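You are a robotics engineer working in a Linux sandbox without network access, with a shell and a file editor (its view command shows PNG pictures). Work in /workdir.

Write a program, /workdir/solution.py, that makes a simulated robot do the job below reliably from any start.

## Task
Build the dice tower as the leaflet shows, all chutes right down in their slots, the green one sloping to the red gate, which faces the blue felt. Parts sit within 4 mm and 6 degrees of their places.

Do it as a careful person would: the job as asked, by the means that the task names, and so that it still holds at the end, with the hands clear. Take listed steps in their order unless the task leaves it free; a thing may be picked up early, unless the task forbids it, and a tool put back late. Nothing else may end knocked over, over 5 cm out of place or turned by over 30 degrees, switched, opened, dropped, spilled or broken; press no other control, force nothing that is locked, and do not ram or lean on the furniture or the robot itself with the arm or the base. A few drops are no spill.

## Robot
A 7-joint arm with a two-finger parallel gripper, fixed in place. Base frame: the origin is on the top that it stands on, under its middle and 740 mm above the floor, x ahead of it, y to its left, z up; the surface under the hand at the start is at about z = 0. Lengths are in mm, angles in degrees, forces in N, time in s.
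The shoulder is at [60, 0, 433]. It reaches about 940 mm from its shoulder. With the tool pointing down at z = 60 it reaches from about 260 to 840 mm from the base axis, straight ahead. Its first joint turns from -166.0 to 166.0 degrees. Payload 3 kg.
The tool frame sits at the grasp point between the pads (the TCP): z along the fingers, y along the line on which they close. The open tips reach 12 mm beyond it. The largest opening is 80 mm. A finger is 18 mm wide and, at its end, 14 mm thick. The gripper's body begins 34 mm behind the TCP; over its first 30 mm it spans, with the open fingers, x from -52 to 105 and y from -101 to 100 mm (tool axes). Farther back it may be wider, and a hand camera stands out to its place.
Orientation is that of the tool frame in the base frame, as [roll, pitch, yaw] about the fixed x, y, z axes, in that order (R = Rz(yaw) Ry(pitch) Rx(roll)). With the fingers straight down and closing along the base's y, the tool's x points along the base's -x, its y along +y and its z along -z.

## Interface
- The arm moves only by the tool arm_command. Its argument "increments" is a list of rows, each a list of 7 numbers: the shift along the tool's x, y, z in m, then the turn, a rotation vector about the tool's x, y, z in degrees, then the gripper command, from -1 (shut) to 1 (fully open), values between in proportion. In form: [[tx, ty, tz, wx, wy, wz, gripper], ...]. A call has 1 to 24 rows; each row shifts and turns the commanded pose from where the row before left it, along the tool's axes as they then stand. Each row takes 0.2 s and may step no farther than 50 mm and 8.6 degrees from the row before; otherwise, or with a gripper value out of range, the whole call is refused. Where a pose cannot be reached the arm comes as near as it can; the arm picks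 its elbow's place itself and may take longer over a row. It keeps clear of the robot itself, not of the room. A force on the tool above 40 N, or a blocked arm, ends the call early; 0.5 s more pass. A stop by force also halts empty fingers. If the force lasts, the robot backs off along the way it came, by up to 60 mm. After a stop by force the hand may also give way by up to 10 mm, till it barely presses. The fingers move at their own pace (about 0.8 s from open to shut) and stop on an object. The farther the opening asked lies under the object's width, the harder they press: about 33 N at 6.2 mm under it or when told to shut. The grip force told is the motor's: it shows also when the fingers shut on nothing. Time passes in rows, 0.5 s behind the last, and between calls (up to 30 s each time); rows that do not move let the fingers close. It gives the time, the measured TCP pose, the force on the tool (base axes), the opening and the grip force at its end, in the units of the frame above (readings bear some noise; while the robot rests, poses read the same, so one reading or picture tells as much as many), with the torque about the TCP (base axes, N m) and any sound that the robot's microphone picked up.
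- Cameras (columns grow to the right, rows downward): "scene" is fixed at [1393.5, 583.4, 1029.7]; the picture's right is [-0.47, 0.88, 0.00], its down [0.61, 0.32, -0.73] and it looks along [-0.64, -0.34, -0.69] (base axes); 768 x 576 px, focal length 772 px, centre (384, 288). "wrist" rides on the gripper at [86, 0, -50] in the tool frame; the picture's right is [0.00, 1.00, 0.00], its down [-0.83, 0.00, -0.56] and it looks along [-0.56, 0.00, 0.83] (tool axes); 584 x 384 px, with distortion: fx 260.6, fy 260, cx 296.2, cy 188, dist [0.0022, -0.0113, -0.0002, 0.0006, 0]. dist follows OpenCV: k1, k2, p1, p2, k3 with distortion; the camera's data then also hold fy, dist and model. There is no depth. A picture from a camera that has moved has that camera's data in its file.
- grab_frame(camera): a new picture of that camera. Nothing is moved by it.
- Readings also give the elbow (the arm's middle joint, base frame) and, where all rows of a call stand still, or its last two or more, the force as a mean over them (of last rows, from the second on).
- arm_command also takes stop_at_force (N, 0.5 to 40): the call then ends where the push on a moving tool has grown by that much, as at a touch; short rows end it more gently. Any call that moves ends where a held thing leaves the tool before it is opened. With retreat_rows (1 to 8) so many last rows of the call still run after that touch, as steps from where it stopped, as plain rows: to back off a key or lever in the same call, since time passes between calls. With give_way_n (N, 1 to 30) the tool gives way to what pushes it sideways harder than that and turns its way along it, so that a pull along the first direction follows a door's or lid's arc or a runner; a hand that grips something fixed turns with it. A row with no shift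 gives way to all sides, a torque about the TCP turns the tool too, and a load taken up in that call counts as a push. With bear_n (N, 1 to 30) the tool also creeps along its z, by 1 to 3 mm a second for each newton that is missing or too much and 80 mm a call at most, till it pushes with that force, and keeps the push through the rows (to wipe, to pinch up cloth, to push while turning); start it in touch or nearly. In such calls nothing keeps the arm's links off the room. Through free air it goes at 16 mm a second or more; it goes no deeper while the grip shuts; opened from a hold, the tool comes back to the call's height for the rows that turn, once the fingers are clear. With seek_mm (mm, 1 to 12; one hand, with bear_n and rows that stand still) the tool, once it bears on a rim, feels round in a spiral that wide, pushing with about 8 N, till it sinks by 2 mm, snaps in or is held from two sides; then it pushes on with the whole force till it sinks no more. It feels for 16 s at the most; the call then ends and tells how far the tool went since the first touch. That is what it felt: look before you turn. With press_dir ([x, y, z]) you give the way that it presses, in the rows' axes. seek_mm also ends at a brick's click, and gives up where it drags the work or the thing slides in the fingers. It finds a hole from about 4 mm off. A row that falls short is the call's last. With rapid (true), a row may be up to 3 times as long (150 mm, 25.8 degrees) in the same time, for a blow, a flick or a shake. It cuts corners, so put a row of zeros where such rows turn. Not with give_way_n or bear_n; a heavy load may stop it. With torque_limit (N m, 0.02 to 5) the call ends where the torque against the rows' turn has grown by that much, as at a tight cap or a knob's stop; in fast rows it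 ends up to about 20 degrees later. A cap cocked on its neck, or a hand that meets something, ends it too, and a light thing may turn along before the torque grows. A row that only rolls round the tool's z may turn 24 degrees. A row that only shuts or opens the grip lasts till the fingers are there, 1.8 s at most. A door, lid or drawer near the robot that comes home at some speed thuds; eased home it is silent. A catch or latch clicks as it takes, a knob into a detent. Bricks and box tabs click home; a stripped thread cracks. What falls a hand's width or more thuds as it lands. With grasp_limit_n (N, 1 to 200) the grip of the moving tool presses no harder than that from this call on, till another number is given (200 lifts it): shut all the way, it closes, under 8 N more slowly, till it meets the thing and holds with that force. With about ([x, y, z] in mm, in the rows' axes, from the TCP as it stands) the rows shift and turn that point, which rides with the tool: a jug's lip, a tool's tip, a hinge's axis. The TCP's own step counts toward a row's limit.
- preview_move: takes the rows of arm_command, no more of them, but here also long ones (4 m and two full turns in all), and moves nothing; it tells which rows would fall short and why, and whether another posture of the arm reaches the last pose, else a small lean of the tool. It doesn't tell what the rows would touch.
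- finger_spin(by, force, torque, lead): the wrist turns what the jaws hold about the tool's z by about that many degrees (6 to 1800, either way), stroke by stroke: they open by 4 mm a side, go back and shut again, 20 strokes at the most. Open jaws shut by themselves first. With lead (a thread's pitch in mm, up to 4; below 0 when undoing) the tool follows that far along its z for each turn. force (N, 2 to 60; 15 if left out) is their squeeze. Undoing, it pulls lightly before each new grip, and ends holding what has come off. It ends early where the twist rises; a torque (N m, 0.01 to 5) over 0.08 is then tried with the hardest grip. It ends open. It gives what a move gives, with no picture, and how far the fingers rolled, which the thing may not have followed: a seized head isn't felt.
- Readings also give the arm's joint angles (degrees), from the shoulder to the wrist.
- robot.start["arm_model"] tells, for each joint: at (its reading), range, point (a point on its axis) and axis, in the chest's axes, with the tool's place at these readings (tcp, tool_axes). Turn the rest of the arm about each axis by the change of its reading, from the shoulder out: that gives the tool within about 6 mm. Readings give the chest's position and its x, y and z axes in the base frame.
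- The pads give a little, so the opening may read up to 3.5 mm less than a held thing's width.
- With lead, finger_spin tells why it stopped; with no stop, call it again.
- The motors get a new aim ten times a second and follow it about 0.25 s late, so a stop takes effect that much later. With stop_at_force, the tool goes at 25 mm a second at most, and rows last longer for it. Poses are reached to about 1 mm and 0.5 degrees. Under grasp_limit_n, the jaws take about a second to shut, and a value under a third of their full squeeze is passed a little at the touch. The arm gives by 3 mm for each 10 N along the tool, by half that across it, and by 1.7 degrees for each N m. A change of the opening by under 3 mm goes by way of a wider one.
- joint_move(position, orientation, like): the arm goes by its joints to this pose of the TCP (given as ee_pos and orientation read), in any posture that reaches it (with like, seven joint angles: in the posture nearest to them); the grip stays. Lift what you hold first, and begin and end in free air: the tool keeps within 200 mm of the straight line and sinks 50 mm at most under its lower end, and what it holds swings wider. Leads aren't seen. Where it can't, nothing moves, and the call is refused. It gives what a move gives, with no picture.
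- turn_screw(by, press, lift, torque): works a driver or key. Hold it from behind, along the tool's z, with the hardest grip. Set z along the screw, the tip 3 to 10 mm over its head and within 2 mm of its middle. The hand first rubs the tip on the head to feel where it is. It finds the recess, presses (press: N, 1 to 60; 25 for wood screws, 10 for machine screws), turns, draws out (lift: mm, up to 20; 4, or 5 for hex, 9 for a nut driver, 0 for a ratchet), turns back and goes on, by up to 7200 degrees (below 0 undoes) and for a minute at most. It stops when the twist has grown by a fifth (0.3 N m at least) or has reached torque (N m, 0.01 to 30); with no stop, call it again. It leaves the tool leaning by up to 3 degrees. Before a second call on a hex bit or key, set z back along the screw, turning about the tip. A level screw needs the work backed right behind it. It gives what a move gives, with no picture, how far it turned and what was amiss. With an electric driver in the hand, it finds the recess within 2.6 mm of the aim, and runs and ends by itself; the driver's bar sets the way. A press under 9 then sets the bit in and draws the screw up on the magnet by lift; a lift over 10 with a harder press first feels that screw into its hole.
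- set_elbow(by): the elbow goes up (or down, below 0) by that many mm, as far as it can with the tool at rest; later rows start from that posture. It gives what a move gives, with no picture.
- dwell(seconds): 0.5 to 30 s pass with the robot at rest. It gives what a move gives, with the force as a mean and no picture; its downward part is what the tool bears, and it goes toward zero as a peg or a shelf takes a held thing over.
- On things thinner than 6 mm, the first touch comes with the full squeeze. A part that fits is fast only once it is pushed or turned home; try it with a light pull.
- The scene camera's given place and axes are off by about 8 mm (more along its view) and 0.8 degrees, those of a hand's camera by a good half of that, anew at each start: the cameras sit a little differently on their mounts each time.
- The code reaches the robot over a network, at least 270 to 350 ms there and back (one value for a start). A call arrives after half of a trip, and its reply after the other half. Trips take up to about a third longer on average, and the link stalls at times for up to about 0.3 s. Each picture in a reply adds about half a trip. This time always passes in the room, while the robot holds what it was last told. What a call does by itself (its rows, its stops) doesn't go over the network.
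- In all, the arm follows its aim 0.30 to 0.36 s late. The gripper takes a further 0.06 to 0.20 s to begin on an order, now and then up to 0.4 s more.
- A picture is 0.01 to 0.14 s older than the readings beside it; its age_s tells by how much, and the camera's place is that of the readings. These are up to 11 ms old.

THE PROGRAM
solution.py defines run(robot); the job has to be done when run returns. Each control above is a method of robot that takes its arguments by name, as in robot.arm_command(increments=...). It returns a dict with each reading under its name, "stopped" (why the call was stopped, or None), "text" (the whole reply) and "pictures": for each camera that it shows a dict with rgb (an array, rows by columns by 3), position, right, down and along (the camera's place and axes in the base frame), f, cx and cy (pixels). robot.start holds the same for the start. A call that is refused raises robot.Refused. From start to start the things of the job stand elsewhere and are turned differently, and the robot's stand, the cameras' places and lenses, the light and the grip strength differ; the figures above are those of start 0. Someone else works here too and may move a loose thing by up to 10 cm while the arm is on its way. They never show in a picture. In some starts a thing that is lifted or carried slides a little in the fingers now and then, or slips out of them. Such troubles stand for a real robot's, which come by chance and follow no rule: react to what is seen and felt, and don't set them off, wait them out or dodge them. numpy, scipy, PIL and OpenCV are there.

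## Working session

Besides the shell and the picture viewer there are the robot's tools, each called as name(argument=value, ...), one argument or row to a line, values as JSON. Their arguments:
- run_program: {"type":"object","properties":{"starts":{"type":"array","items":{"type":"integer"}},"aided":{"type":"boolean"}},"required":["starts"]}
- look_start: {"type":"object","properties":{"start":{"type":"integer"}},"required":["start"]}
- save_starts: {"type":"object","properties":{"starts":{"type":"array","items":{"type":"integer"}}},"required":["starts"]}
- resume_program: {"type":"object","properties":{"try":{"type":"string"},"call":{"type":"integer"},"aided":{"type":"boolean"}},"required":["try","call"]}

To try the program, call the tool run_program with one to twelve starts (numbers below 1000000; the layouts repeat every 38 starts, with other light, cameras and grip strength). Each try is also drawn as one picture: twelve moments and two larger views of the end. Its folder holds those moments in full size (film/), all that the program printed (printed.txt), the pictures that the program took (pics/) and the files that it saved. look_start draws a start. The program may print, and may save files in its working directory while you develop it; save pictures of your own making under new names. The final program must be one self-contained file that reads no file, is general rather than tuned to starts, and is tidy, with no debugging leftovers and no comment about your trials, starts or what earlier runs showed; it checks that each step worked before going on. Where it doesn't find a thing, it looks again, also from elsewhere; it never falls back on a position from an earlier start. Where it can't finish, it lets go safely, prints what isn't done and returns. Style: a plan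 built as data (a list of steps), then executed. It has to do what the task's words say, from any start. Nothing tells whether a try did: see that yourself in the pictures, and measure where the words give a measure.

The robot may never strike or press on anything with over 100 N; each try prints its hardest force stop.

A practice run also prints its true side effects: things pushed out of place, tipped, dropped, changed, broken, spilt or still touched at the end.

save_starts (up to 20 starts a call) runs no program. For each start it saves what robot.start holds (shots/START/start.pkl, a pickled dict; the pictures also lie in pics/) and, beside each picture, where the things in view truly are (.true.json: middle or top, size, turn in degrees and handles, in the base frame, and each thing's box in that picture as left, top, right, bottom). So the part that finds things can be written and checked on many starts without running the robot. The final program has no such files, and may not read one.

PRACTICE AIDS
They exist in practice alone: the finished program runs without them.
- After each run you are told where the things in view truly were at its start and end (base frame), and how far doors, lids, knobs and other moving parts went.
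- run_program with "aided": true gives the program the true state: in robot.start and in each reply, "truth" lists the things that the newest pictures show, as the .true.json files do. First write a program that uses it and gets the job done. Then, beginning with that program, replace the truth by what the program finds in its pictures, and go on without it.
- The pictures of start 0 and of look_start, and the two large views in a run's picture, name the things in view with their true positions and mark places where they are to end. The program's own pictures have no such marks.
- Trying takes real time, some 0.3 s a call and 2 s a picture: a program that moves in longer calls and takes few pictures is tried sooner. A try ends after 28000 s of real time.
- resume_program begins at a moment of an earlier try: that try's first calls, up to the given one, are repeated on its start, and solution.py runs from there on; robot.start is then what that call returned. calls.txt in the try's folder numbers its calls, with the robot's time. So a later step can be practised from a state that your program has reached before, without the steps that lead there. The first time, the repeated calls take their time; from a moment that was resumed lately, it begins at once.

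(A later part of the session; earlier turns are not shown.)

```bash
cd /workdir && cat src/d_kit.py src/e_vision.py
```

```text
# ---------------------------------------------------------------------------------- the kit


class Shape:
    """A solid made of prisms: its faces, which hide things, and points along its edges."""

    def __init__(self, *prisms, step=3.0):
        self.faces, samples = [], []
        for rings, pose, low, high, drawn in prisms:
            rings = [np.array(ring, float) for ring in rings]
            axis = pose[:3, 2]

            def lift(ring, level):
                return apply(pose, np.c_[ring, np.full(len(ring), level)])

            self.faces += [([lift(r, low) for r in rings], -axis), ([lift(r, high) for r in rings], axis)]
            for index, ring in enumerate(rings):
                along = np.roll(ring, -1, 0) - ring
                area = (ring[:, 0] * along[:, 1] - ring[:, 1] * along[:, 0]).sum()
                sense = np.sign(area) * (1 if index == 0 else -1)
                out = unit(np.c_[along[:, 1], -along[:, 0], np.zeros(len(ring))]) @ pose[:3, :3].T * sense
                bottom, top = lift(ring, low), lift(ring, high)
                for i in range(len(ring)):
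                    j = (i + 1) % len(ring)
                    self.faces.append(([np.array([bottom[i], bottom[j], top[j], top[i]])], out[i]))
                    convex = np.cross(out[i], out[j]) @ axis * sense * np.linalg.det(pose[:3, :3]) > 0.5
                    for kind, a, b, other in (("low", bottom[i], bottom[j], -axis), ("high", top[i], top[j], axis),
                                              ("rib" if convex else "fold", bottom[j], top[j], out[j])):
                        length = np.linalg.norm(b - a)
                        if kind in drawn and length > 3:
                            count = max(2, round((length - 1.5) / step))
                            samples += [(a + unit(b - a) * (0.75 + (k + 0.5) * (length - 1.5) / count), unit(b - a),
                                         out[i], other) for k in range(count)]
        self.points, self.tangents, self.first_normal, self.second_normal = \
            np.array(samples, float).reshape(-1, 4, 3).transpose(1, 0, 2)
        corners = np.concatenate([rings[0] for rings, _ in self.faces])
        self.middle, self.half = (corners.max(0) + corners.min(0)) / 2, np.ptp(corners, axis=0) / 2

    def hides(self, eye, points):
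        """Which points the solid hides from an eye, all in the solid's frame."""
        rays = points - eye
        reach = np.linalg.norm(rays, axis=1)
        along = np.clip(((self.middle - eye) * rays).sum(1) / reach ** 2, 0, 1)
        near = np.flatnonzero(np.linalg.norm(eye + rays * along[:, None] - self.middle, axis=1)
                              < np.linalg.norm(self.half))
        hidden = np.zeros(len(points), bool)
        for rings, normal in self.faces if len(near) else ():
            height = (eye - rings[0][0]) @ normal
            if height <= 0:
                continue
            depth = (rings[0][0] - points[near]) @ normal
            behind = near[depth > 0.05]
            if not len(behind):
                continue
            hits = eye + rays[behind] * (height / (height + depth[depth > 0.05]))[:, None]
            u, v = np.delete(np.arange(3), np.abs(normal).argmax())
            a, b = np.concatenate(rings), np.concatenate([np.roll(r, -1, 0) for r in rings])
            hu, hv = hits[:, u, None], hits[:, v, None]
            spans = (a[:, v] > hv) != (b[:, v] > hv)
            slope = (b[:, u] - a[:, u]) / np.where(a[:, v] == b[:, v], 1, b[:, v] - a[:, v])
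            hidden[behind] |= (spans & (hu < a[:, u] + (hv - a[:, v]) * slope)).sum(1) % 2 == 1
        return hidden


def oblong(x0, x1, y0, y1):
    return [(x0, y0), (x1, y0), (x1, y1), (x0, y1)]


def slab(outline, low, high, *holes, drawn=("high",)):
    return [outline, *holes], np.eye(4), low, high, drawn


def plate(outline, *holes):
    """An upright plate 5 mm thick: x along its width, z up from its foot."""
    return [outline, *holes], rx(90), -2.5, 2.5, ("low", "high", "rib")


def tee(width, foot_width, foot, height):
    w, f = width / 2, foot_width / 2
    return [(-w, height), (-w, foot), (-f, foot), (-f, 0), (f, 0), (f, foot), (w, foot), (w, height)]


WALL_HEIGHT, TAB = 174.0, 20.0
WALL_OFFSET = 30.8                         # from the tower's axis to the middle of each wall
TOWER = shift(-55, 0, 8)                   # foot of the tower in the base's frame; x points to the felt
SLOT_WIDTH = 6.0
# The sloping slots of a side wall: x and z of the blind end, and the side that they open to.
SLOTS = {"low": (-0.5, 49.7, -1), "middle": (6.3, 102.7, 1), "top": (-6.0, 144.2, -1)}


def slot_frame(name):
    """The blind end of a slot in its wall's frame: z up the slot, x across the wall's thickness."""
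    x, z, side = SLOTS[name]
    return shift(x, 0, z) @ ry(45 * side) @ rz(90)


def slot_outline(name):
    """Corners of a slot from its lower lip to the top of its lead-in."""
    x, z, side = SLOTS[name]
    half, run = SLOT_WIDTH / 2 * np.sqrt(0.5), 28 - side * x
    return [(28 * side, z + run - 2 * half), (x + side * half, z - half), (x - side * half, z + half),
            (22 * side, z + run - 6 + 2 * half), (28 * side, z + run + 2 * half + 2)]


def side_wall_outline():
    corners = tee(56, 40, TAB, WALL_HEIGHT)
    return (corners[:1] + slot_outline("top")[::-1] + slot_outline("low")[::-1] + corners[1:7]
            + slot_outline("middle") + corners[7:])


def base_shape():
    cx, w = TOWER[0, 3], 3.15
    slots = [oblong(cx - 20.5, cx + 20.5, s * WALL_OFFSET - w, s * WALL_OFFSET + w) for s in (-1, 1)]
    slots += [oblong(cx + s * WALL_OFFSET - w, cx + s * WALL_OFFSET + w, -25.5, 25.5) for s in (-1, 1)]
    return Shape(slab(oblong(-104.7, 104.7, -49.7, 49.7), 0, 27.5, oblong(-10.2, 99.1, -44.1, 44.1), *slots), step=4)


def crown_shape():
    spans = ((-39, -28), (-13, 13), (28, 39))
    merlons = [slab(oblong(*sx, *sy), 20, 30, drawn=("high", "rib"))
               for sx, sy in itertools.product(spans, spans) if not sx == sy == spans[1]]
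    return Shape(slab(oblong(-39, 39, -39, 39), 12, 20, oblong(-28, 28, -28, 28), drawn=("low", "rib")),
                 slab(oblong(-39, 39, -39, 39), 0, 12, oblong(-34, 34, -34, 34), drawn=("low", "rib")),
                 *merlons, step=4)


GATE = [(-17, 22), (17, 22)] + [(17 * np.cos(a), 46 + 17 * np.sin(a)) for a in np.linspace(0, np.pi, 9)]
SIDE_WALL = Shape(plate(side_wall_outline()))
RED_WALL = Shape(plate(tee(66, 50, TAB, WALL_HEIGHT), GATE))
BLUE_WALL = Shape(plate(tee(66, 50, TAB, WALL_HEIGHT)))
LONG_CHUTE = Shape(plate(tee(74, 55, 34, 68)), step=2)
SHORT_CHUTE = Shape(plate(tee(74, 55, 14, 41)), step=2)
BASE = base_shape()
CROWN = crown_shape()
TRAY_FLOOR = 8.4
TRAY_RIM = slab(oblong(-125, 125, -130, 130), 0, 12, oblong(-120, 120, -125, 125))
CHUTE_TRAY = Shape(TRAY_RIM, slab(oblong(19, 91, -78, 88), 8, 18), slab(oblong(-87, -23, -78, 18), 8, 26), step=8)
WALL_TRAY = Shape(TRAY_RIM, slab(oblong(-92, -18, -78, 18), 8, 26), step=8)
BOARD = shift(0, -96, 0) @ rx(-27)          # the leaflet's sheet in the leaflet's frame
LEAFLET = Shape(([oblong(-210, 210, 0, 297)], BOARD @ rx(90), -3, 0, ("high",)), step=12)


# --------------------------------------------------------------------------------- pictures

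MOUNT = shift(86.1, 0, -50.2) @ ry(-34.2) @ rz(90)      # the wrist camera's nominal place on the tool


def ramp(value, low, high):
    return np.clip((value - low) / (high - low), 0, 1)


def log_colour(rgb):
    """Log brightness, and log red and blue against green."""
    level = np.log(cv2.GaussianBlur(rgb, (0, 0), 0.7) + 6)
    return np.stack([level.mean(2), level[..., 0] - level[..., 1], level[..., 2] - level[..., 1]], 2)


def table_colour(rgb):
    colour = log_colour(rgb).reshape(-1, 3)
    warm = colour[:, 1] - colour[:, 2]
    bright = colour[:, 0] > np.percentile(colour[:, 0], 30)
    return np.median(colour[bright & (warm > 0.28) & (warm < 0.7)], 0)


class Picture:
    """A picture with its camera. `tool` is the tool's pose, for pictures from the wrist."""

    def __init__(self, data, correction, q, opening, on_wrist, white=None):
        self.rgb = np.asarray(data["rgb"], np.float32)
        axes = Rotation.from_matrix(np.array([data["right"], data["down"], data["along"]]).T).as_matrix()
        self.given = frame(axes, data["position"])
        self.correction, self.q, self.opening = correction, q, opening
        self.tool = self.given @ inv(MOUNT) if on_wrist else None
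        self.focal = np.array([data["f"], data.get("fy", data["f"])])
        self.centre = np.array([data["cx"], data["cy"]]) - 0.5
        self.lens = data.get("dist", np.zeros(5))
        self.white = table_colour(self.rgb) if white is None else white
        self.free = self.unobstructed()
        self.maps = None

    @property
    def pose(self):
        return self.given @ self.correction

    def project(self, points):
        local = (points - self.pose[:3, 3]) @ self.pose[:3, :3]
        x, y = (np.clip(local[..., i] / np.maximum(local[..., 2], 1), -2, 2) for i in (0, 1))
        k1, k2, p1, p2, k3 = self.lens
        r2 = x * x + y * y
        scale = 1 + r2 * (k1 + r2 * (k2 + r2 * k3))
        bent = np.stack([x * scale + 2 * p1 * x * y + p2 * (r2 + 2 * x * x),
                         y * scale + p1 * (r2 + 2 * y * y) + 2 * p2 * x * y], -1)
        return np.where(local[..., 2:] > 1, bent * self.focal + self.centre, -99)

    def unobstructed(self):
        """1 where the picture shows the room, 0 on the robot and along the border."""
        free = np.zeros(self.rgb.shape[:2], np.uint8)
        free[3:-3, 3:-3] = 1
        if self.tool is not None:
            for side, sections in itertools.product((-1, 1), (((10, -1, 15), (-11, -1, 15)),
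                                                               ((-9, 4, 16), (-27, 10, 28), (-45, 10, 28)))):
                corners = [(x, side * (self.opening / 2 + y), z) for z, *ys in sections for y in ys for x in (-11, 11)]
                hull = cv2.convexHull(self.project(apply(self.tool, corners)).round().astype(np.int32))
                cv2.fillConvexPoly(free, hull, 0)
            return free
        upper, fore, wrist, tool, elbow = chain(np.array([self.q]))
        column = (np.eye(3)[None], SHOULDER[None] * [1, 1, 0])
        for link, balls in ((upper, UPPER_BALLS), (elbow, ELBOW_BALLS), (fore, FORE_BALLS), (wrist, WRIST_BALLS),
                            (tool, np.r_[HAND_BALLS, finger_balls(self.opening)]),
                            (column, np.array([[0, 0, z, 80.0] for z in range(150, 500, 70)]))):
            centres = place_balls(link, balls)[0]
            depths = np.maximum((centres - self.pose[:3, 3]) @ self.pose[:3, 2], 50)
            for at, radius in zip(self.project(centres), (balls[:, 3] + 18) * self.focal[0] / depths):
                cv2.circle(free, tuple(int(v) for v in at), int(radius), 0, -1)
        return free

    def index(self, pixels):
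        height, width = self.free.shape
        return (np.clip(pixels[..., 1] + 0.5, 0, height - 1).astype(int),
                np.clip(pixels[..., 0] + 0.5, 0, width - 1).astype(int))

    def colours(self):
        """How well each pixel fits each name in COLOURS, judged against the table's wood."""
        if self.maps is None:
            light, red, blue = np.moveaxis(log_colour(self.rgb) - self.white + [0, 0.16, -0.25], 2, 0)
            neutral = 1 - ramp(np.abs(red - blue), 0.2, 0.32)
            maps = {"blue": ramp(blue - red, 0.3, 0.5), "green": ramp(np.minimum(-red, 0.1 - blue), 0.1, 0.25),
                    "yellow": ramp(-blue, 0.45, 0.65) * ramp(red, -0.1, 0.05) * (1 - ramp(red, 0.4, 0.55)),
                    "red": ramp(red + 0.4 * blue, 0.3, 0.5)}
            neutral = neutral * (1 - maps["green"])
            maps["wood"] = ramp(red - blue, 0.16, 0.3) * (1 - maps["yellow"]) * (1 - maps["red"])
            maps["brown"] = maps["wood"] * ramp(red, 0.17, 0.24)
            maps["table"] = maps["wood"] - maps["brown"]
            around = cv2.blur(light, (25, 25))
            maps["grey"] = neutral * (1 - ramp(light, -0.25, 0.05))
            maps["white"] = neutral * ramp(light, -0.35, 0.05)
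            maps["stone"] = neutral * np.maximum(ramp(light, -0.3, 0), ramp(light - around, 0.05, 0.25))
            maps["dark"] = ramp(cv2.blur(light, (11, 11)) - light, 0.02, 0.2)
            maps["ground"] = np.maximum(maps["wood"], maps["grey"] * ramp(blue - red, 0.02, 0.08))
            self.maps = np.stack([maps[name] for name in COLOURS]).astype(np.float32)
        return self.maps


# ------------------------------------------------------------- finding things by their colours

COLOURS = ("blue", "green", "yellow", "red", "wood", "brown", "table", "grey", "white", "stone", "dark", "ground")


def grid(xs, ys, zs):
    return np.array(list(itertools.product(*(np.atleast_1d(v) for v in (xs, ys, zs)))), float)


def border(x, y, z, count=5):
    """Points round a rectangle of given half sizes."""
    share = np.linspace(-0.85, 0.85, count)
    return np.r_[grid(share * x, (-y, y), z), grid((-x, x), share * y, z)]


class Sign:
    """How a thing looks: groups of (colour, weight, points). A weight below 0 speaks against it there.

    The first point of the first group also serves to pick the places worth trying.
    """

    def __init__(self, *groups, turns=360):
        self.turns = turns
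        self.key = COLOURS.index(groups[0][0]), groups[0][2][0]
        self.points = np.concatenate([points for _, _, points in groups])
        self.colours = np.concatenate([[COLOURS.index(name)] * len(points) for name, _, points in groups])
        self.weights = np.concatenate([[weight / len(points)] * len(points) for _, weight, points in groups])

    def match(self, places, pictures):
        """For places (x, y, z, yaw): how well the pictures agree, 0 to 1; what none shows counts for little."""
        out = []
        for part in np.array_split(places, 1 + len(places) // 2000):
            points = np.einsum("nij,kj->nki", spin(2, part[:, 3]), self.points) + part[:, None, :3]
            total, seen = 0.0, 0.0
            for picture in pictures:
                at = picture.index(picture.project(points))
                value = picture.colours()[(self.colours, *at)]
                total = total + np.where(self.weights < 0, 1 - value, value) * picture.free[at]
                seen = seen + picture.free[at]
            agreement = np.where(seen > 0, total / np.maximum(seen, 1), np.where(self.weights < 0, 0.6, 0.3))
            out.append(agreement @ np.abs(self.weights) / np.abs(self.weights).sum())
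        return np.concatenate(out)

    def spot(self, pictures, around, radius, levels=(0.0,), step=10.0, allowed=None):
        """The pose within a radius of a place that fits the pictures best, and how well."""
        colour, key = self.key
        span = np.arange(-radius, radius + 1, step)
        cells = grid(around[0] + span, around[1] + span, levels[0] + key[2])
        strength = 0
        for picture in pictures:
            at = picture.index(picture.project(cells))
            strength = np.maximum(strength, cv2.dilate(picture.colours()[colour], np.ones((5, 5)))[at] * picture.free[at])
        cells = cells[strength > 0.5]
        cells = cells[::1 + len(cells) // 1500]
        yaws = np.arange(0, self.turns, 7.5)
        places = np.c_[np.repeat(cells, len(yaws), 0), np.tile(yaws, len(cells))]
        places[:, :3] -= spin(2, places[:, 3]) @ key
        if allowed is not None:
            places = places[allowed(places)]
        if not len(places):
            return None, 0.0
        rng = np.random.default_rng(0)
        for spread in (0.6, 0.35, 0.2, 0.1):
            best = places[np.argsort(-self.match(places, pictures))[:40]]
            places = np.repeat(best, 25, 0) + rng.normal(0, spread, (len(best) * 25, 4)) * [step, step, 0, 7.5]
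            places[:, 2] = rng.choice(levels, len(places))
            places = np.r_[best, places]
        quality = self.match(places, pictures)
        best = places[quality.argmax()]
        return shift(*best[:3]) @ rz(best[3]), quality.max()


def span(half, count):
    return np.linspace(-half, half, count)


def on_board(xs, heights):
    return apply(BOARD, grid(xs, 0, heights))


SIGNS = {
    "leaflet": Sign(("blue", 1, on_board((130, 102, 158), (68, 46, 90))),
                    ("white", 2, np.r_[on_board(span(200, 9), (6, 287)), on_board((-203, 203), span(130, 7) + 148)]),
                    ("white", 1, on_board(span(180, 6), span(110, 4) + 148)),
                    ("yellow", 0.3, on_board(55 + span(8, 2), 68 + span(10, 2))),
                    ("white", -2, np.r_[on_board(span(200, 7), 312), on_board((-224, 224), span(130, 6) + 148)]),
                    ("wood", 1, grid(span(200, 9), -108, 0))),
    "base": Sign(("blue", 3, grid((45, 1, 23, 67, 89), (0, -34, -17, 17, 34), 10)),
                 ("brown", 2, np.r_[border(42, 45, 28), grid(span(15, 2), span(15, 2), 28)] + TOWER[:3, 3] * X),
                 ("wood", 1, np.r_[grid(45 + span(50, 6), (-48, 48), 28), grid(103, span(40, 4), 28)]),
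                 ("dark", 1, np.r_[grid(span(15, 4), (-31, 31), 27), grid((-31, 31), span(20, 4), 27)] - 55 * X),
                 ("table", 1.5, border(116, 61, 14, 7))),
    "chute tray": Sign(("green", 1.5, grid((55, 27, 41, 69, 83), 75, (58, 48, 68))),
                       ("yellow", 2, grid(55 + span(30, 5), (5, -65), (30, 42))),
                       ("wood", 1, grid(55 + span(22, 3), (40, -30), 18)),
                       ("grey", 1.5, border(108, 113, 8)), ("wood", 1.5, border(136, 141, 4))),
    "wall tray": Sign(("red", 2, grid((-55, -81, -29), -65, (100, 80, 155, 175))),
                      ("blue", 1.5, grid(-55 + span(26, 4), 5, (100, 155, 165, 175))),
                      ("grey", 1.5, border(108, 113, 8)), ("wood", 1.5, border(136, 141, 4))),
    "crown": Sign(("stone", 3, np.r_[grid(33.5, 0, 27), border(33.5, 33.5, 27, 7), grid((-33, 33), (-33, 33), 29)]),
                  ("stone", -1.5, grid(span(13, 3), span(13, 3), 16)),
                  ("stone", -2, border(51, 51, 16)), ("ground", 1, border(58, 58, 8)), turns=90),
}


# ---------------------------------------------------------------- measuring things by their edges


class Thing:
    """A solid in the room. While it is held, its pose is given in the tool's frame."""

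    def __init__(self, name, shape, pose=None):
        self.name, self.shape, self.pose, self.held = name, shape, pose, False

    def seen_at(self, picture):
        if not self.held:
            return self.pose
        return (tool_pose(picture.q) if picture.tool is None else picture.tool) @ self.pose

    def box(self, margin=0.0):
        return self.pose @ shift(*self.shape.middle), self.shape.half + margin


Edges = namedtuple("Edges", "offsets strengths by_thing by_camera pixels normals")


def find_edges(picture, thing, others, pivot, reach):
    """Looks across a thing's visible edges for steps in colour, up to `reach` pixels to either side."""
    shape, pose, camera = thing.shape, thing.seen_at(picture), picture.pose
    eye = apply(inv(pose), camera[:3, 3])
    sight = unit(eye - shape.points)
    facing = np.stack([(sight * shape.first_normal).sum(1), (sight * shape.second_normal).sum(1)])
    points = apply(pose, shape.points)
    pixels = picture.project(points)
    tangents = picture.project(points + shape.tangents @ pose[:3, :3].T * 0.5) - pixels
    scale = picture.focal[0] / np.linalg.norm(eye - shape.points, axis=1)
    sliver = (facing.min(0) > 0) & (facing.min(0) * 5 * scale < 2)
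    keep = np.flatnonzero((facing.max(0) > 0) & ~sliver & (picture.free[picture.index(pixels)] > 0)
                          & (np.linalg.norm(tangents, axis=1) > 0.12 * scale))
    for other in [thing] + [o for o in others if o is not thing and o.pose is not None]:
        to_other = inv(other.seen_at(picture))
        keep = keep[~other.shape.hides(apply(to_other, camera[:3, 3]), apply(to_other, points[keep]))]
    if not len(keep):
        return None
    points, pixels, tangents = points[keep], pixels[keep], unit(tangents[keep])
    normals = np.c_[-tangents[:, 1], tangents[:, 0]]

    across = np.arange(-reach - 1, reach + 1.01, 0.5)
    at = (pixels[:, None, None] + across[:, None, None] * normals[:, None, None]
          + np.array([-1.2, 0, 1.2])[:, None] * tangents[:, None, None]).astype(np.float32)
    flat = at.reshape(len(keep), -1, 2)
    profile = cv2.remap(picture.rgb, flat[..., 0], flat[..., 1], cv2.INTER_CUBIC, borderMode=cv2.BORDER_REPLICATE)
    profile = profile.reshape(len(keep), len(across), 3, 3).mean(2)
    step = np.linalg.norm(profile[:, 2:] - profile[:, :-2], axis=2)
    before, here, after = step[:, :-2], step[:, 1:-1], step[:, 2:]
    offsets = across[2:-2] + 0.25 * (before - after) / np.minimum(before - 2 * here + after, -1e-6)
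    contrast = here / (profile[:, 2:-2].mean(2) + 40)
    strengths = contrast ** 2 / (contrast ** 2 + 0.07 ** 2) * ((here >= before) & (here > after))
    strengths *= picture.free[picture.index(at[:, 2:-2, 1])]
    order = np.argsort(-strengths, axis=1)[:, :int(2 + reach / 2)]
    offsets, strengths = np.take_along_axis(offsets, order, 1), np.take_along_axis(strengths, order, 1)

    local = apply(inv(camera), points)
    slope = np.c_[normals * picture.focal, -(normals * picture.focal * local[:, :2]).sum(1) / local[:, 2]] / local[:, 2:]
    own = slope @ camera[:3, :3].T @ pose[:3, :3]
    return Edges(np.where(strengths > 0, offsets, 99), strengths,
                 np.c_[own, np.radians(np.cross(shape.points[keep] - pivot, own))],
                 -np.c_[slope, np.radians(np.cross(local, slope))], pixels, normals)


def gather(pictures, thing, others, pivot, reach):
    found = [e for e in (find_edges(p, thing, others, pivot, reach) for p in pictures) if e is not None]
    return Edges(*map(np.concatenate, zip(*found))) if found else None


def agreement(edges, moves, width):
    """How well the steps found agree with edges moved by so many pixels (rows: proposals)."""
    table = np.arange(-64, 64.01, 0.25)
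    value = (edges.strengths[:, None] * np.exp(-0.5 * ((table[:, None] - edges.offsets[:, None]) / width) ** 2)).max(2)
    column = np.clip((moves + 64.125) * 4, 0, len(table) - 1).astype(int)
    return value[np.arange(len(value)), column].mean(1)


def search(edges, doubt):
    """The change of pose, within the doubt about it, that lays most edges on steps."""
    rng = np.random.default_rng(0)
    pick = rng.permutation(len(edges.offsets))[:500]
    edges = Edges(*(field[pick] for field in edges))
    tries = np.r_[np.zeros((1, 6)), rng.normal(0, 1.2, (5000, 6))]
    size = np.sqrt(np.mean((edges.by_thing * doubt) ** 2, 0)) + 1e-6
    for width in (2.2, 1.5, 1.0, 0.7, 0.6):
        value = agreement(edges, tries * doubt @ edges.by_thing.T, width) - 0.002 * (tries ** 2).sum(1)
        best = tries[np.argsort(-value)[:40]]
        tries = np.r_[best, np.repeat(best, 50, 0) + rng.normal(0, 1, (2000, 6)) * np.minimum(0.5, 0.5 * width / size)]
    return best[0] * doubt


def nearest_steps(edges, moves, width):
    """For each edge point: the miss to its likeliest step, and the weight that it deserves."""
    miss = edges.offsets - moves[:, None]
    weight = edges.strengths / (1 + (miss / width) ** 2) ** 2
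    best = weight.argmax(1)[:, None]
    return np.take_along_axis(miss, best, 1)[:, 0], np.take_along_axis(weight, best, 1)[:, 0]


Fit = namedtuple("Fit", "quality count moved spread")


def fit(pictures, thing, others, doubt, pivot=(0, 0, 0)):
    """Moves a thing to where its edges are seen; `doubt` is how far off it may be along and round its axes."""
    doubt, pivot = np.array(doubt, float) + 1e-4, np.array(pivot, float)
    start, total = thing.pose @ shift(*pivot), np.zeros(6)
    edges = gather(pictures, thing, others, pivot, 2)
    if edges is None:
        return Fit(0.0, 0, total, doubt)
    reach = np.percentile(np.linalg.norm(edges.by_thing * doubt, axis=1), 90) * 2.5
    for rounds in ((min(reach, 40), 6) if reach > 12 else (reach,) if reach > 1.5 else ()):
        edges = gather(pictures, thing, others, pivot, int(rounds + 2))
        if edges is not None:
            total += search(edges, doubt * min(1, rounds / reach))
            thing.pose = start @ twist(total) @ shift(*-pivot)
    for width in (1.2, 0.8):
        edges = gather(pictures, thing, others, pivot, 4)
        if edges is None:
            return Fit(0.0, 0, total, doubt)
        change = np.zeros(6)
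        for _ in range(8):
            miss, weight = nearest_steps(edges, edges.by_thing @ change, width)
            information = edges.by_thing.T * weight @ edges.by_thing + np.diag(doubt ** -2)
            change += np.linalg.solve(information, edges.by_thing.T @ (weight * miss) - (total + change) / doubt ** 2)
        total += change
        thing.pose = start @ twist(total) @ shift(*-pivot)
    quality = agreement(edges, (edges.by_thing @ change)[None], 0.8)[0]
    return Fit(quality, len(miss), total, np.sqrt(np.diag(np.linalg.inv(information))))


def calibrate(pictures, thing, correction):
    """Finds the camera's true place on its mount, together with a thing that stands on the table."""
    doubt = np.array([6, 6, 9, 0.6, 0.6, 0.6, 30, 30, 0.02, 0.005, 0.005, 10])
    rough = []
    for picture in pictures:
        single = Thing(thing.name, thing.shape, thing.pose)
        fit([picture], single, [], (7, 7, 7, 0.4, 0.4, 2))
        rough.append(inv(picture.pose) @ single.pose)

    def mismatch(x):
        place = thing.pose @ twist(x[6:])
        return np.r_[np.concatenate([untwist(inv(place) @ p.given @ twist(x[:6]) @ seen) * [1, 1, 1, 2, 2, 2]
                                     for p, seen in zip(pictures, rough)]), 0.5 * x / doubt]

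    x = least_squares(mismatch, np.zeros(12), loss="soft_l1").x
    correction[:] = twist(x[:6])
    thing.pose = thing.pose @ shift(x[6], x[7]) @ rz(x[11])
    for width in (2.0, 1.2, 0.8, 0.8):
        edges = gather(pictures, thing, [], np.zeros(3), 5)
        slopes = np.c_[edges.by_camera, edges.by_thing]
        known, change = np.r_[untwist(correction), np.zeros(6)], np.zeros(12)
        for _ in range(8):
            miss, weight = nearest_steps(edges, slopes @ change, width)
            change += np.linalg.solve(slopes.T * weight @ slopes + np.diag(doubt ** -2),
                                      slopes.T @ (weight * miss) - (known + change) / doubt ** 2)
        correction[:] = correction @ twist(change[:6])
        thing.pose = thing.pose @ shift(*change[6:8]) @ rz(change[11])
    return [fit([p], Thing(thing.name, thing.shape, thing.pose), [], np.zeros(6)).quality for p in pictures]
```

```bash
cd /workdir && cat src/f_hand.py src/g_build.py
```

```text
# --------------------------------------------------------------------------- robot controls


class Trouble(Exception):
    """A step did not work out."""


class Hand:
    """The robot's controls in terms of tool poses; keeps the commanded pose and the last readings."""

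    def __init__(self, robot):
        self.robot = robot
        self.jaws = 1.0
        self.note(robot.start)
        self.aim = self.pose

    def note(self, reply):
        self.reply = reply
        self.pose = frame(Rotation.from_euler("xyz", reply["orientation"], degrees=True).as_matrix(), reply["ee_pos"])
        self.q = np.array(reply["joint angles"], float)
        self.force = np.array(reply["ft_force"], float)
        self.torque = np.array(reply["wrist_torque"], float)
        self.opening = reply["grip_width"]
        return reply

    def move(self, *path, mm=30.0, degrees=7.0, rest=0, **options):
        """Follows straight lines through poses; returns why it was stopped, or None."""
        poses = subdivide([self.aim, *path], mm, degrees)
        poses += [poses[-1]] * rest
        while poses:
            batch, poses = poses[:24], poses[24:]
            steps = [untwist(inv(a) @ b) for a, b in zip([self.aim] + batch, batch)]
            rows = [[*(step[:3] / 1000).tolist(), *step[3:].tolist(), self.jaws] for step in steps]
            self.note(self.robot.arm_command(increments=rows, **options))
            self.aim = self.pose if self.reply["stopped"] else batch[-1]
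            if self.reply["stopped"]:
                return self.reply["stopped"]
        return None

    def rest(self, seconds=0.5):
        self.note(self.robot.dwell(seconds=seconds))

    def set_jaws(self, opening, **options):
        self.jaws = float(np.clip(opening / 40 - 1, -1, 1))
        self.move(self.aim, rest=3, **options)

    def hop(self, q):
        """Goes straight by the joints to a posture."""
        for leg in short_legs(self.q, q):
            pose = tool_pose(leg)
            angles = Rotation.from_matrix(pose[:3, :3]).as_euler("xyz", degrees=True)
            try:
                self.note(self.robot.joint_move(position=pose[:3, 3].tolist(), orientation=angles.tolist(),
                                                like=leg.tolist()))
            except self.robot.Refused as refusal:
                raise Trouble(f"the arm found no way ({refusal})")
            self.aim = self.pose if self.reply["stopped"] else pose
            if self.reply["stopped"]:
                raise Trouble(f"the arm was stopped ({self.reply['stopped']})")


# ---------------------------------------------------------------------------------- building

SHAPES = {"base": BASE, "leaflet": LEAFLET, "chute tray": CHUTE_TRAY, "wall tray": WALL_TRAY, "crown": CROWN,
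          "first side wall": SIDE_WALL, "second side wall": SIDE_WALL, "green chute": LONG_CHUTE,
          "first yellow chute": SHORT_CHUTE, "second yellow chute": SHORT_CHUTE,
          "red wall": RED_WALL, "blue wall": BLUE_WALL}
# The tray that a plate comes on, and its slot in that tray's rack.
RACKS = {"first side wall": ("chute tray", -55, -65), "second side wall": ("chute tray", -55, 5),
         "green chute": ("chute tray", 55, 75), "first yellow chute": ("chute tray", 55, 5),
         "second yellow chute": ("chute tray", 55, -65),
         "red wall": ("wall tray", -55, -65), "blue wall": ("wall tray", -55, 5)}
SIDE_WALLS = ("first side wall", "second side wall")
DOWN = ry(180)


def up(mm):
    return shift(0, 0, mm)


def viewpoint(target, azimuth, elevation, distance):
    """The tool pose from which the wrist camera looks at a point."""
    return shift(*target) @ rz(azimuth) @ ry(90 + elevation) @ rz(90) @ up(-distance) @ inv(MOUNT)


def covering_balls(shape, pose):
    radius = max(10.0, shape.half.min())
    axes = [middle + span(max(half - radius / 2, 0), int(np.ceil(half / radius)))
            if half > radius else middle for middle, half in zip(shape.middle, shape.half)]
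    centres = apply(pose, grid(*axes))
    return np.c_[centres, np.full(len(centres), radius)]


class Builder:
    """Knows where the things are, and has one method for each kind of step."""

    def __init__(self, robot):
        self.hand = Hand(robot)
        self.things = {name: Thing(name, shape) for name, shape in SHAPES.items()}
        self.correction = {"wrist": np.eye(4), "scene": np.eye(4)}
        self.white = {}
        self.margin = 25.0
        self.racked = set(RACKS)
        self.built = []

    # ---- what is where

    @property
    def tower(self):
        return self.things["base"].pose @ TOWER

    @property
    def others(self):
        return [thing for thing in self.things.values() if thing.pose is not None]

    def boxes(self, without=()):
        out = []
        for thing in self.others:
            if thing.held or thing.name in without:
                continue
            if thing.shape is LEAFLET:
                out.append((thing.pose @ BOARD @ shift(0, 60, 148), np.array([210, 60, 150]) + self.margin + 3))
            elif thing.shape in (CHUTE_TRAY, WALL_TRAY):
                out.append((thing.pose @ up(6), np.array([125, 130, 6]) + self.margin))
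                out.append((thing.pose @ shift(-55, -30, 13), np.array([37, 48, 13]) + self.margin))
            else:
                out.append(thing.box(self.margin))
        return out

    def load(self):
        held = [covering_balls(thing.shape, thing.pose) for thing in self.others if thing.held]
        return np.concatenate([finger_balls(self.hand.opening)] + held)

    def set_pose(self, name, pose):
        """Notes a thing's new place, and that of all that stands in it."""
        thing = self.things[name]
        for part, (tray, x, y) in RACKS.items():
            if tray == name and part in self.racked:
                self.things[part].pose = pose @ shift(x, y, TRAY_FLOOR)
        if name == "base":
            for part in self.built:
                self.things[part].pose = pose @ inv(thing.pose) @ self.things[part].pose
        thing.pose = pose

    # ---- moving and looking

    def go(self, q, boxes=None):
        boxes = self.boxes() if boxes is None else boxes
        for margin in (35.0, 20.0, 10.0):
            postures_on_way = route(self.hand.q, q, boxes, self.load(), margin)
            if postures_on_way:
                for posture in postures_on_way:
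                    self.hand.hop(posture)
                return
        raise Trouble("no free way for the arm")

    def picture(self, camera="wrist", data=None):
        data = data or self.hand.robot.grab_frame(camera=camera)["pictures"][camera]
        picture = Picture(data, self.correction[camera], self.hand.q, self.hand.opening, camera == "wrist",
                          self.white.get(camera))
        return picture

    def look(self, target, azimuths, elevations, distances, thing=None):
        """Takes a wrist picture of a point from the handiest of the given views; earlier ones are preferred."""
        boxes, load, options = self.boxes(), self.load(), []
        for (i, azimuth), (j, elevation), (k, distance) in itertools.product(
                enumerate(azimuths), enumerate(elevations), enumerate(distances)):
            pose = viewpoint(target, azimuth, elevation, distance)
            ease, q = best_posture([pose], boxes, self.hand.q, load, step=7.0)
            if ease <= 0.3:
                continue
            worth = min(ease, 0.8) - np.linalg.norm(q - self.hand.q) / 900 - 0.01 * i - 0.06 * j - 0.12 * k
            if thing is not None:
                points, eye = apply(thing.pose, thing.shape.points[::7]), (pose @ MOUNT)[:3, 3]
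                hidden = np.zeros(len(points), bool)
                for other in self.others:
                    if other is not thing and not other.held:
                        hidden |= other.shape.hides(apply(inv(other.pose), eye), apply(inv(other.pose), points))
                worth -= 1.5 * hidden.mean()
            options.append((worth, q))
        if not options:
            raise Trouble("no place to look from")
        self.go(max(options, key=lambda option: option[0])[1])
        self.hand.rest()
        return self.picture()

    def outward(self, point, *turns):
        return [heading(np.asarray(point)[:3] - SHOULDER) + turn for turn in turns]

    def overview(self, point, turns=(0, 45, -45, 90, -90)):
        return self.look(point, self.outward(point, *turns), (75, 62, 50), (400, 470, 340))

    def settle(self, pose, point=(0, 0, 0), within=0.3, tries=3):
        """Takes out what the joints' friction leaves of a point's error; returns the shift that it took."""
        for _ in range(tries):
            error = apply(pose, point) - apply(self.hand.pose, point)
            if np.linalg.norm(error) < within:
                break
            self.hand.move(shift(*0.8 * error) @ self.hand.aim, rest=2)

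    # ---- finding the kit

    def survey(self):
        hand = self.hand
        pictures = [self.picture("scene", hand.robot.start["pictures"]["scene"])]
        self.white["scene"] = pictures[0].white
        eye, along = pictures[0].pose[:3, 3], pictures[0].pose[:3, 2]
        middle = eye - along * eye[2] / along[2]
        hand.move(up(max(0, 440 - hand.aim[2, 3])) @ hand.aim)
        anything = [(up(140), np.array([3000.0, 3000, 140]))]
        area = middle + grid(span(480, 17), span(480, 17), (0, 160))
        parked = []
        for azimuth in self.outward(middle, 0, 35, -35, 70, -70):
            pose = shift(*SHOULDER[:2]) @ rz(azimuth) @ shift(300, 0, 640) @ DOWN
            ease, q = best_posture([pose], anything, hand.q)
            if ease > 0:
                test = Picture(hand.robot.start["pictures"]["scene"], np.eye(4), q, 80, False, self.white["scene"])
                parked.append((test.free[test.index(test.project(area))].mean(), q))
        parked.sort(key=lambda option: -option[0])
        wanted = {"leaflet": 0.7, "base": 0.75, "chute tray": 0.75, "wall tray": 0.75}
        for _, q in parked:
            self.go(q, anything)
            pictures.append(self.picture("scene"))
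            for name, enough in list(wanted.items()):
                pose, quality = SIGNS[name].spot(pictures, middle, 700)
                trace("spot", name, quality)
                if quality > enough:
                    self.set_pose(name, pose)
                    del wanted[name]
                self.mask_leaflet(pictures)
            if not wanted:
                break
        else:
            raise Trouble("cannot find the " + " and the ".join(wanted))
        self.scene_pictures = pictures

    def mask_leaflet(self, pictures):
        """Keeps the leaflet's drawings from being taken for the parts that they show."""
        pose = self.things["leaflet"].pose
        for picture in pictures if pose is not None else ():
            corners = apply(pose, on_board(span(210, 9), span(148, 7) + 148))
            ahead = (corners - picture.pose[:3, 3]) @ picture.pose[:3, 2] > 30
            if ahead.sum() > 2:
                cv2.fillConvexPoly(picture.free, cv2.convexHull(picture.project(corners[ahead]).astype(np.int32)), 0)

    def locate(self, name):
        """Finds a thing near its last known place from above, and measures it roughly."""
        thing = self.things[name]
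        pictures = []
        for turns in ((0, 45, -45, 90, -90), (70, 110, 140), (-70, -110, -140)):
            centre = apply(thing.pose, thing.shape.middle)
            pictures.append(self.overview(centre, turns))
            self.white.setdefault("wrist", pictures[0].white)
            if name != "leaflet":
                self.mask_leaflet(pictures[-1:])
            levels = (TRAY_FLOOR, 0) if name == "crown" else (0,)
            pose, quality = SIGNS[name].spot(pictures, centre, 200, levels, step=7.0)
            trace("spot", name, quality)
            if quality > 0.7:
                found = Thing(name, thing.shape, pose)
                fit(pictures, found, [], (5, 5, 0, 0, 0, 2.5))
                self.set_pose(name, found.pose)
                return
        raise Trouble(f"cannot find the {name}")

    def calibrate_camera(self):
        base = self.things["base"]
        rough = base.pose
        self.locate("base")
        pictures = []
        target = apply(base.pose, (-25, 0, 28))
        for turns, elevations in (((0, 20, -20), (85, 75)), ((80, 100, 60), (60, 70)), ((-80, -100, -60), (60, 70)),
                                  ((0, 25, -25), (42, 50))):
            pictures.append(self.look(target, self.outward(target, *turns), elevations, (165, 200, 240)))
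        quality = calibrate(pictures, base, self.correction["wrist"])
        trace("calibrate", quality, untwist(self.correction["wrist"]))
        if min(quality) < 0.35:
            raise Trouble("the pictures of the base do not agree")
        offset = shift(*(base.pose - rough)[:3, 3])
        for name in ("leaflet", "chute tray", "wall tray"):
            self.set_pose(name, offset @ self.things[name].pose)
        self.margin = 12.0
        for name in ("chute tray", "leaflet", "wall tray"):
            self.locate(name)
        self.margin = 2.0

    # ---- picking

    def measure_plate(self, part):
        """Measures a plate in its rack, and tells which way round a side wall stands."""
        height = part.shape.half[2] * 2
        yaw = heading(part.pose[:3, 0])
        picture = self.look(apply(part.pose, (0, 0, height * 0.62)), [yaw + a for a in (55, 125, -55, -125, 80, -100, 100, -80)],
                            (42, 52), (190, 230) if height > 100 else (140, 180), part)
        results = []
        for turn in (0, 180) if part.shape is SIDE_WALL else (0,):
            trial = Thing(part.name, part.shape, part.pose @ rz(turn))
            results.append((fit([picture], trial, [o for o in self.others if o is not part],
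                                (3, 3, 0.1, 0.2, 0.1, 1.5)).quality, trial.pose))
        quality, pose = max(results, key=lambda result: result[0])
        if quality < 0.3:
            raise Trouble(f"the {part.name} is not in its rack")
        part.pose = pose
        return picture

    def choose_grip(self, part, grips, place_paths, without):
        """Of grips (tool poses in the part's frame, with a cost), the one that suits both picking and placing."""
        pick_boxes, place_boxes = self.boxes([part.name]), self.boxes([part.name, *without])
        options = []
        for grip, cost in grips:
            at = part.pose @ grip
            ease, q = best_posture([up(45) @ at, at], pick_boxes, self.hand.q, finger_balls(34))
            if ease <= 0 or (options and ease - cost < max(o[0] for o in options) - 0.1):
                continue
            placing = max(best_posture([pose @ grip for pose in path], place_boxes, q, finger_balls(12))[0]
                          for path in place_paths)
            if placing > 0:
                options.append((min(ease, placing) + 0.1 * max(ease, placing) - cost, grip, q, ease, placing))
        if not options:
            raise Trouble(f"no grip on the {part.name} is within reach")
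        best = max(options, key=lambda option: option[0])
        trace("grip", part.name, untwist(best[1] @ DOWN), best[3:], best[2])
        return best[1], best[2]

    def pick(self, part, picture, grip, q, thickness=5.0):
        hand = self.hand
        self.go(q)
        hand.set_jaws(thickness + 29)
        pictures = [picture, self.picture()]
        if fit(pictures[1:], Thing(part.name, part.shape, part.pose), [o for o in self.others if o is not part],
               (0.7, 0.7, 0.1, 0.2, 0.1, 0.5)).quality < 0.25:
            raise Trouble(f"the {part.name} has moved")
        fit(pictures, part, self.others, (0.7, 0.7, 0.1, 0.2, 0.1, 0.5))
        at = part.pose @ grip
        if hand.move(up(14) @ at, mm=12) or hand.move(at, mm=4, rest=2, stop_at_force=8):
            hand.move(up(45) @ at, mm=12)
            raise Trouble(f"the fingers met something at the {part.name}")
        self.settle(at, within=0.5, tries=2)
        hand.set_jaws(0)
        hand.rest()
        trace("closed", hand.opening, hand.reply["gripper_force"], hand.force)
        picture = self.picture()
        part.pose, part.held = inv(picture.tool) @ part.pose, True
        self.racked.discard(part.name)
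        trace("in hand", untwist(part.pose @ grip))
        part.pose = self.squared(part.pose, grip)
        self.measure_held(part, picture)
        stop = hand.move(up(22) @ hand.aim, mm=5, stop_at_force=15) or hand.move(up(23) @ hand.aim, mm=12, rest=2)
        trace("lifted", stop, hand.opening, hand.force)
        self.measure_held(part, self.picture())

    @staticmethod
    def squared(pose, grip):
        """A held part's pose without what the flat pads rule out: it can only slide and turn between them."""
        slip = untwist(pose @ grip) * [1, 0, 1, 0, 1, 0]
        return twist(slip) @ inv(grip)

    def measure_held(self, part, picture):
        pivot = inv(part.pose)[:3, 3]
        trial = Thing(part.name, part.shape, part.pose)
        trial.held = True
        return fit([picture], trial, [], (3, 0.3, 4, 0.3, 3, 0.3), pivot)

    # ---- placing

    def measure_base(self, pictures):
        base = self.things["base"]
        found = Thing("base", BASE, base.pose)
        result = fit(pictures, found, [o for o in self.others if o is not base], (1.5, 1.5, 0, 0, 0, 0.7), TOWER[:3, 3])
        if result.quality < 0.3:
            raise Trouble("the base has moved")
        self.set_pose("base", found.pose)

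    def release(self, part, opening=16.0):
        self.hand.set_jaws(opening)
        part.pose, part.held = self.hand.pose @ part.pose, False

    def stand_wall(self, name, seat, outside):
        """Stands a wall in its slot in the base; `seat` is its place in the tower, `outside` the way out from there."""
        hand, part = self.hand, self.things[name]
        picture = self.measure_plate(part)
        seats = [seat] if part.shape is SIDE_WALL else [seat, seat @ rz(180)]
        aside = shift(*np.array(outside) * (25 if len(self.built) > 1 else 0), 0)

        def way(place):
            return [self.tower @ pose @ place for pose in (aside @ up(TAB + 25), up(TAB + 8), np.eye(4), up(45))]

        grips = [(up(WALL_HEIGHT - 10 - abs(tilt) / 10) @ rz(turn) @ ry(tilt) @ DOWN, abs(tilt) / 100)
                 for tilt in (0, 10, -10, 20, -20, 30, -30, 40, -40) for turn in (0, 180)]
        grip, q = self.choose_grip(part, grips, [way(place) for place in seats], self.built)
        self.pick(part, picture, grip, q)

        options = [(*best_posture([pose @ inv(part.pose) for pose in way(place)], self.boxes(self.built), hand.q,
                                  finger_balls(12)), place) for place in seats]
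        ease, q, seat = max(options, key=lambda option: option[0])
        self.go(q)
        hand.rest()
        picture = self.picture()
        self.measure_base([picture])
        self.measure_held(part, picture)
        tool = self.tower @ seat @ inv(part.pose)
        foot = part.pose[:3, 3]
        hand.move(up(TAB + 14) @ tool, up(TAB + 4) @ tool, mm=5, rest=2)
        picture = self.picture()
        self.measure_base([picture])
        self.measure_held(part, picture)
        tool = self.tower @ seat @ inv(part.pose)
        error = (apply(tool, foot) - apply(picture.tool, foot)) * [1, 1, 0]
        trace("above", error, (apply(tool, foot) - apply(hand.pose, foot)))
        stop = hand.move(shift(*error) @ up(-2) @ hand.aim, shift(*error) @ up(-TAB - 5) @ hand.aim, mm=1.0, rest=1, stop_at_force=5)
        hand.rest()
        trace("down", stop, untwist(inv(self.tower @ seat) @ hand.pose @ part.pose), hand.force, hand.torque)
        self.picture()
        self.release(part)
        self.built.append(name)
        hand.move(up(45) @ hand.aim, mm=10, rest=2)
        picture = self.picture()
        self.measure_base([picture])
        part.pose = self.tower @ seat
        fit([picture], part, self.others, (0.3, 0.3, 0.3, 1.2, 0.3, 0.5))

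    def slide_chute(self, name, slot):
        """Slides a chute down its pair of sloping slots; the end of the hand passes between the side walls."""
        hand, part = self.hand, self.things[name]
        height = part.shape.half[2] * 2
        nose = 34 if part.shape is LONG_CHUTE else 14
        depth = (28 - SLOTS[slot][2] * SLOTS[slot][0]) * np.sqrt(2) + SLOT_WIDTH / 2
        picture = self.measure_plate(part)

        def seat(turn):
            return self.tower @ slot_frame(slot) @ rz(turn) @ up(-nose)

        def way(turn):
            return [seat(turn) @ up(out) for out in (nose + depth + 50, 0)]

        grips = [(up(height - 8) @ rz(turn) @ DOWN, 0) for turn in (0, 180)]
        grip, q = self.choose_grip(part, grips, [way(0), way(180)], self.built)
        self.pick(part, picture, grip, q)
        options = [(*best_posture([pose @ inv(part.pose) for pose in way(turn)], self.boxes(self.built), hand.q,
                                  finger_balls(12)), turn) for turn in (0, 180)]
        ease, q, turn = max(options, key=lambda option: option[0])
        trace("slide", ease, q)
        self.go(q)
        hand.rest()
        bias = np.zeros(3)
        for out in (nose + depth + 50, nose + depth + 5, nose + 4, 0.5):
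            if out < nose + depth + 50:
                goal = seat(turn) @ up(out) @ inv(part.pose)
                stop = hand.move(shift(*bias) @ goal, mm=8 if out > nose + depth else 1.5, rest=2, stop_at_force=5)
                hand.rest()
            picture = self.picture()
            self.measure_held(part, picture)
            for wall in SIDE_WALLS:
                fit([picture], self.things[wall], self.others, (0.7, 0.7, 0.1, 0.5, 0.1, 0.5))
            miss = untwist(inv(seat(turn) @ up(out)) @ picture.tool @ part.pose)
            trace("at", out, miss, hand.force, hand.reply["stopped"],
                  [untwist(inv(self.tower) @ self.things[wall].pose) for wall in SIDE_WALLS])
            if out < nose + depth + 50:
                bias = bias - seat(turn)[:3, :3] @ (miss[:3] * [1, 1, 0])
        self.release(part, 14)
        self.built.append(name)
        self.picture()
        hand.move(hand.aim @ up(-70), mm=8, rest=2)
        picture = self.picture()
        fit([picture], part, self.others, (0.7, 0.7, 2, 1, 1, 1))
        hand.move(hand.aim @ up(-40), mm=15)


Step = namedtuple("Step", "title action arguments")

PLAN = [
    Step("find the kit", Builder.survey, ()),
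    Step("measure the camera's mount", Builder.calibrate_camera, ()),
    Step("stand the first side wall", Builder.stand_wall, ("first side wall", shift(0, WALL_OFFSET), (0, 1))),
    Step("stand the second side wall", Builder.stand_wall, ("second side wall", shift(0, -WALL_OFFSET), (0, -1))),
    Step("slide in the green chute", Builder.slide_chute, ("green chute", "low")),
    Step("slide in the middle chute", Builder.slide_chute, ("first yellow chute", "middle")),
    Step("slide in the top chute", Builder.slide_chute, ("second yellow chute", "top")),
    Step("stand the red gate wall", Builder.stand_wall, ("red wall", shift(WALL_OFFSET) @ rz(90), (1, 0))),
    Step("stand the blue wall", Builder.stand_wall, ("blue wall", shift(-WALL_OFFSET) @ rz(90), (-1, 0))),
]


def run(robot):
    builder = Builder(robot)
    for step in PLAN:
        step.action(builder, *step.arguments)
```

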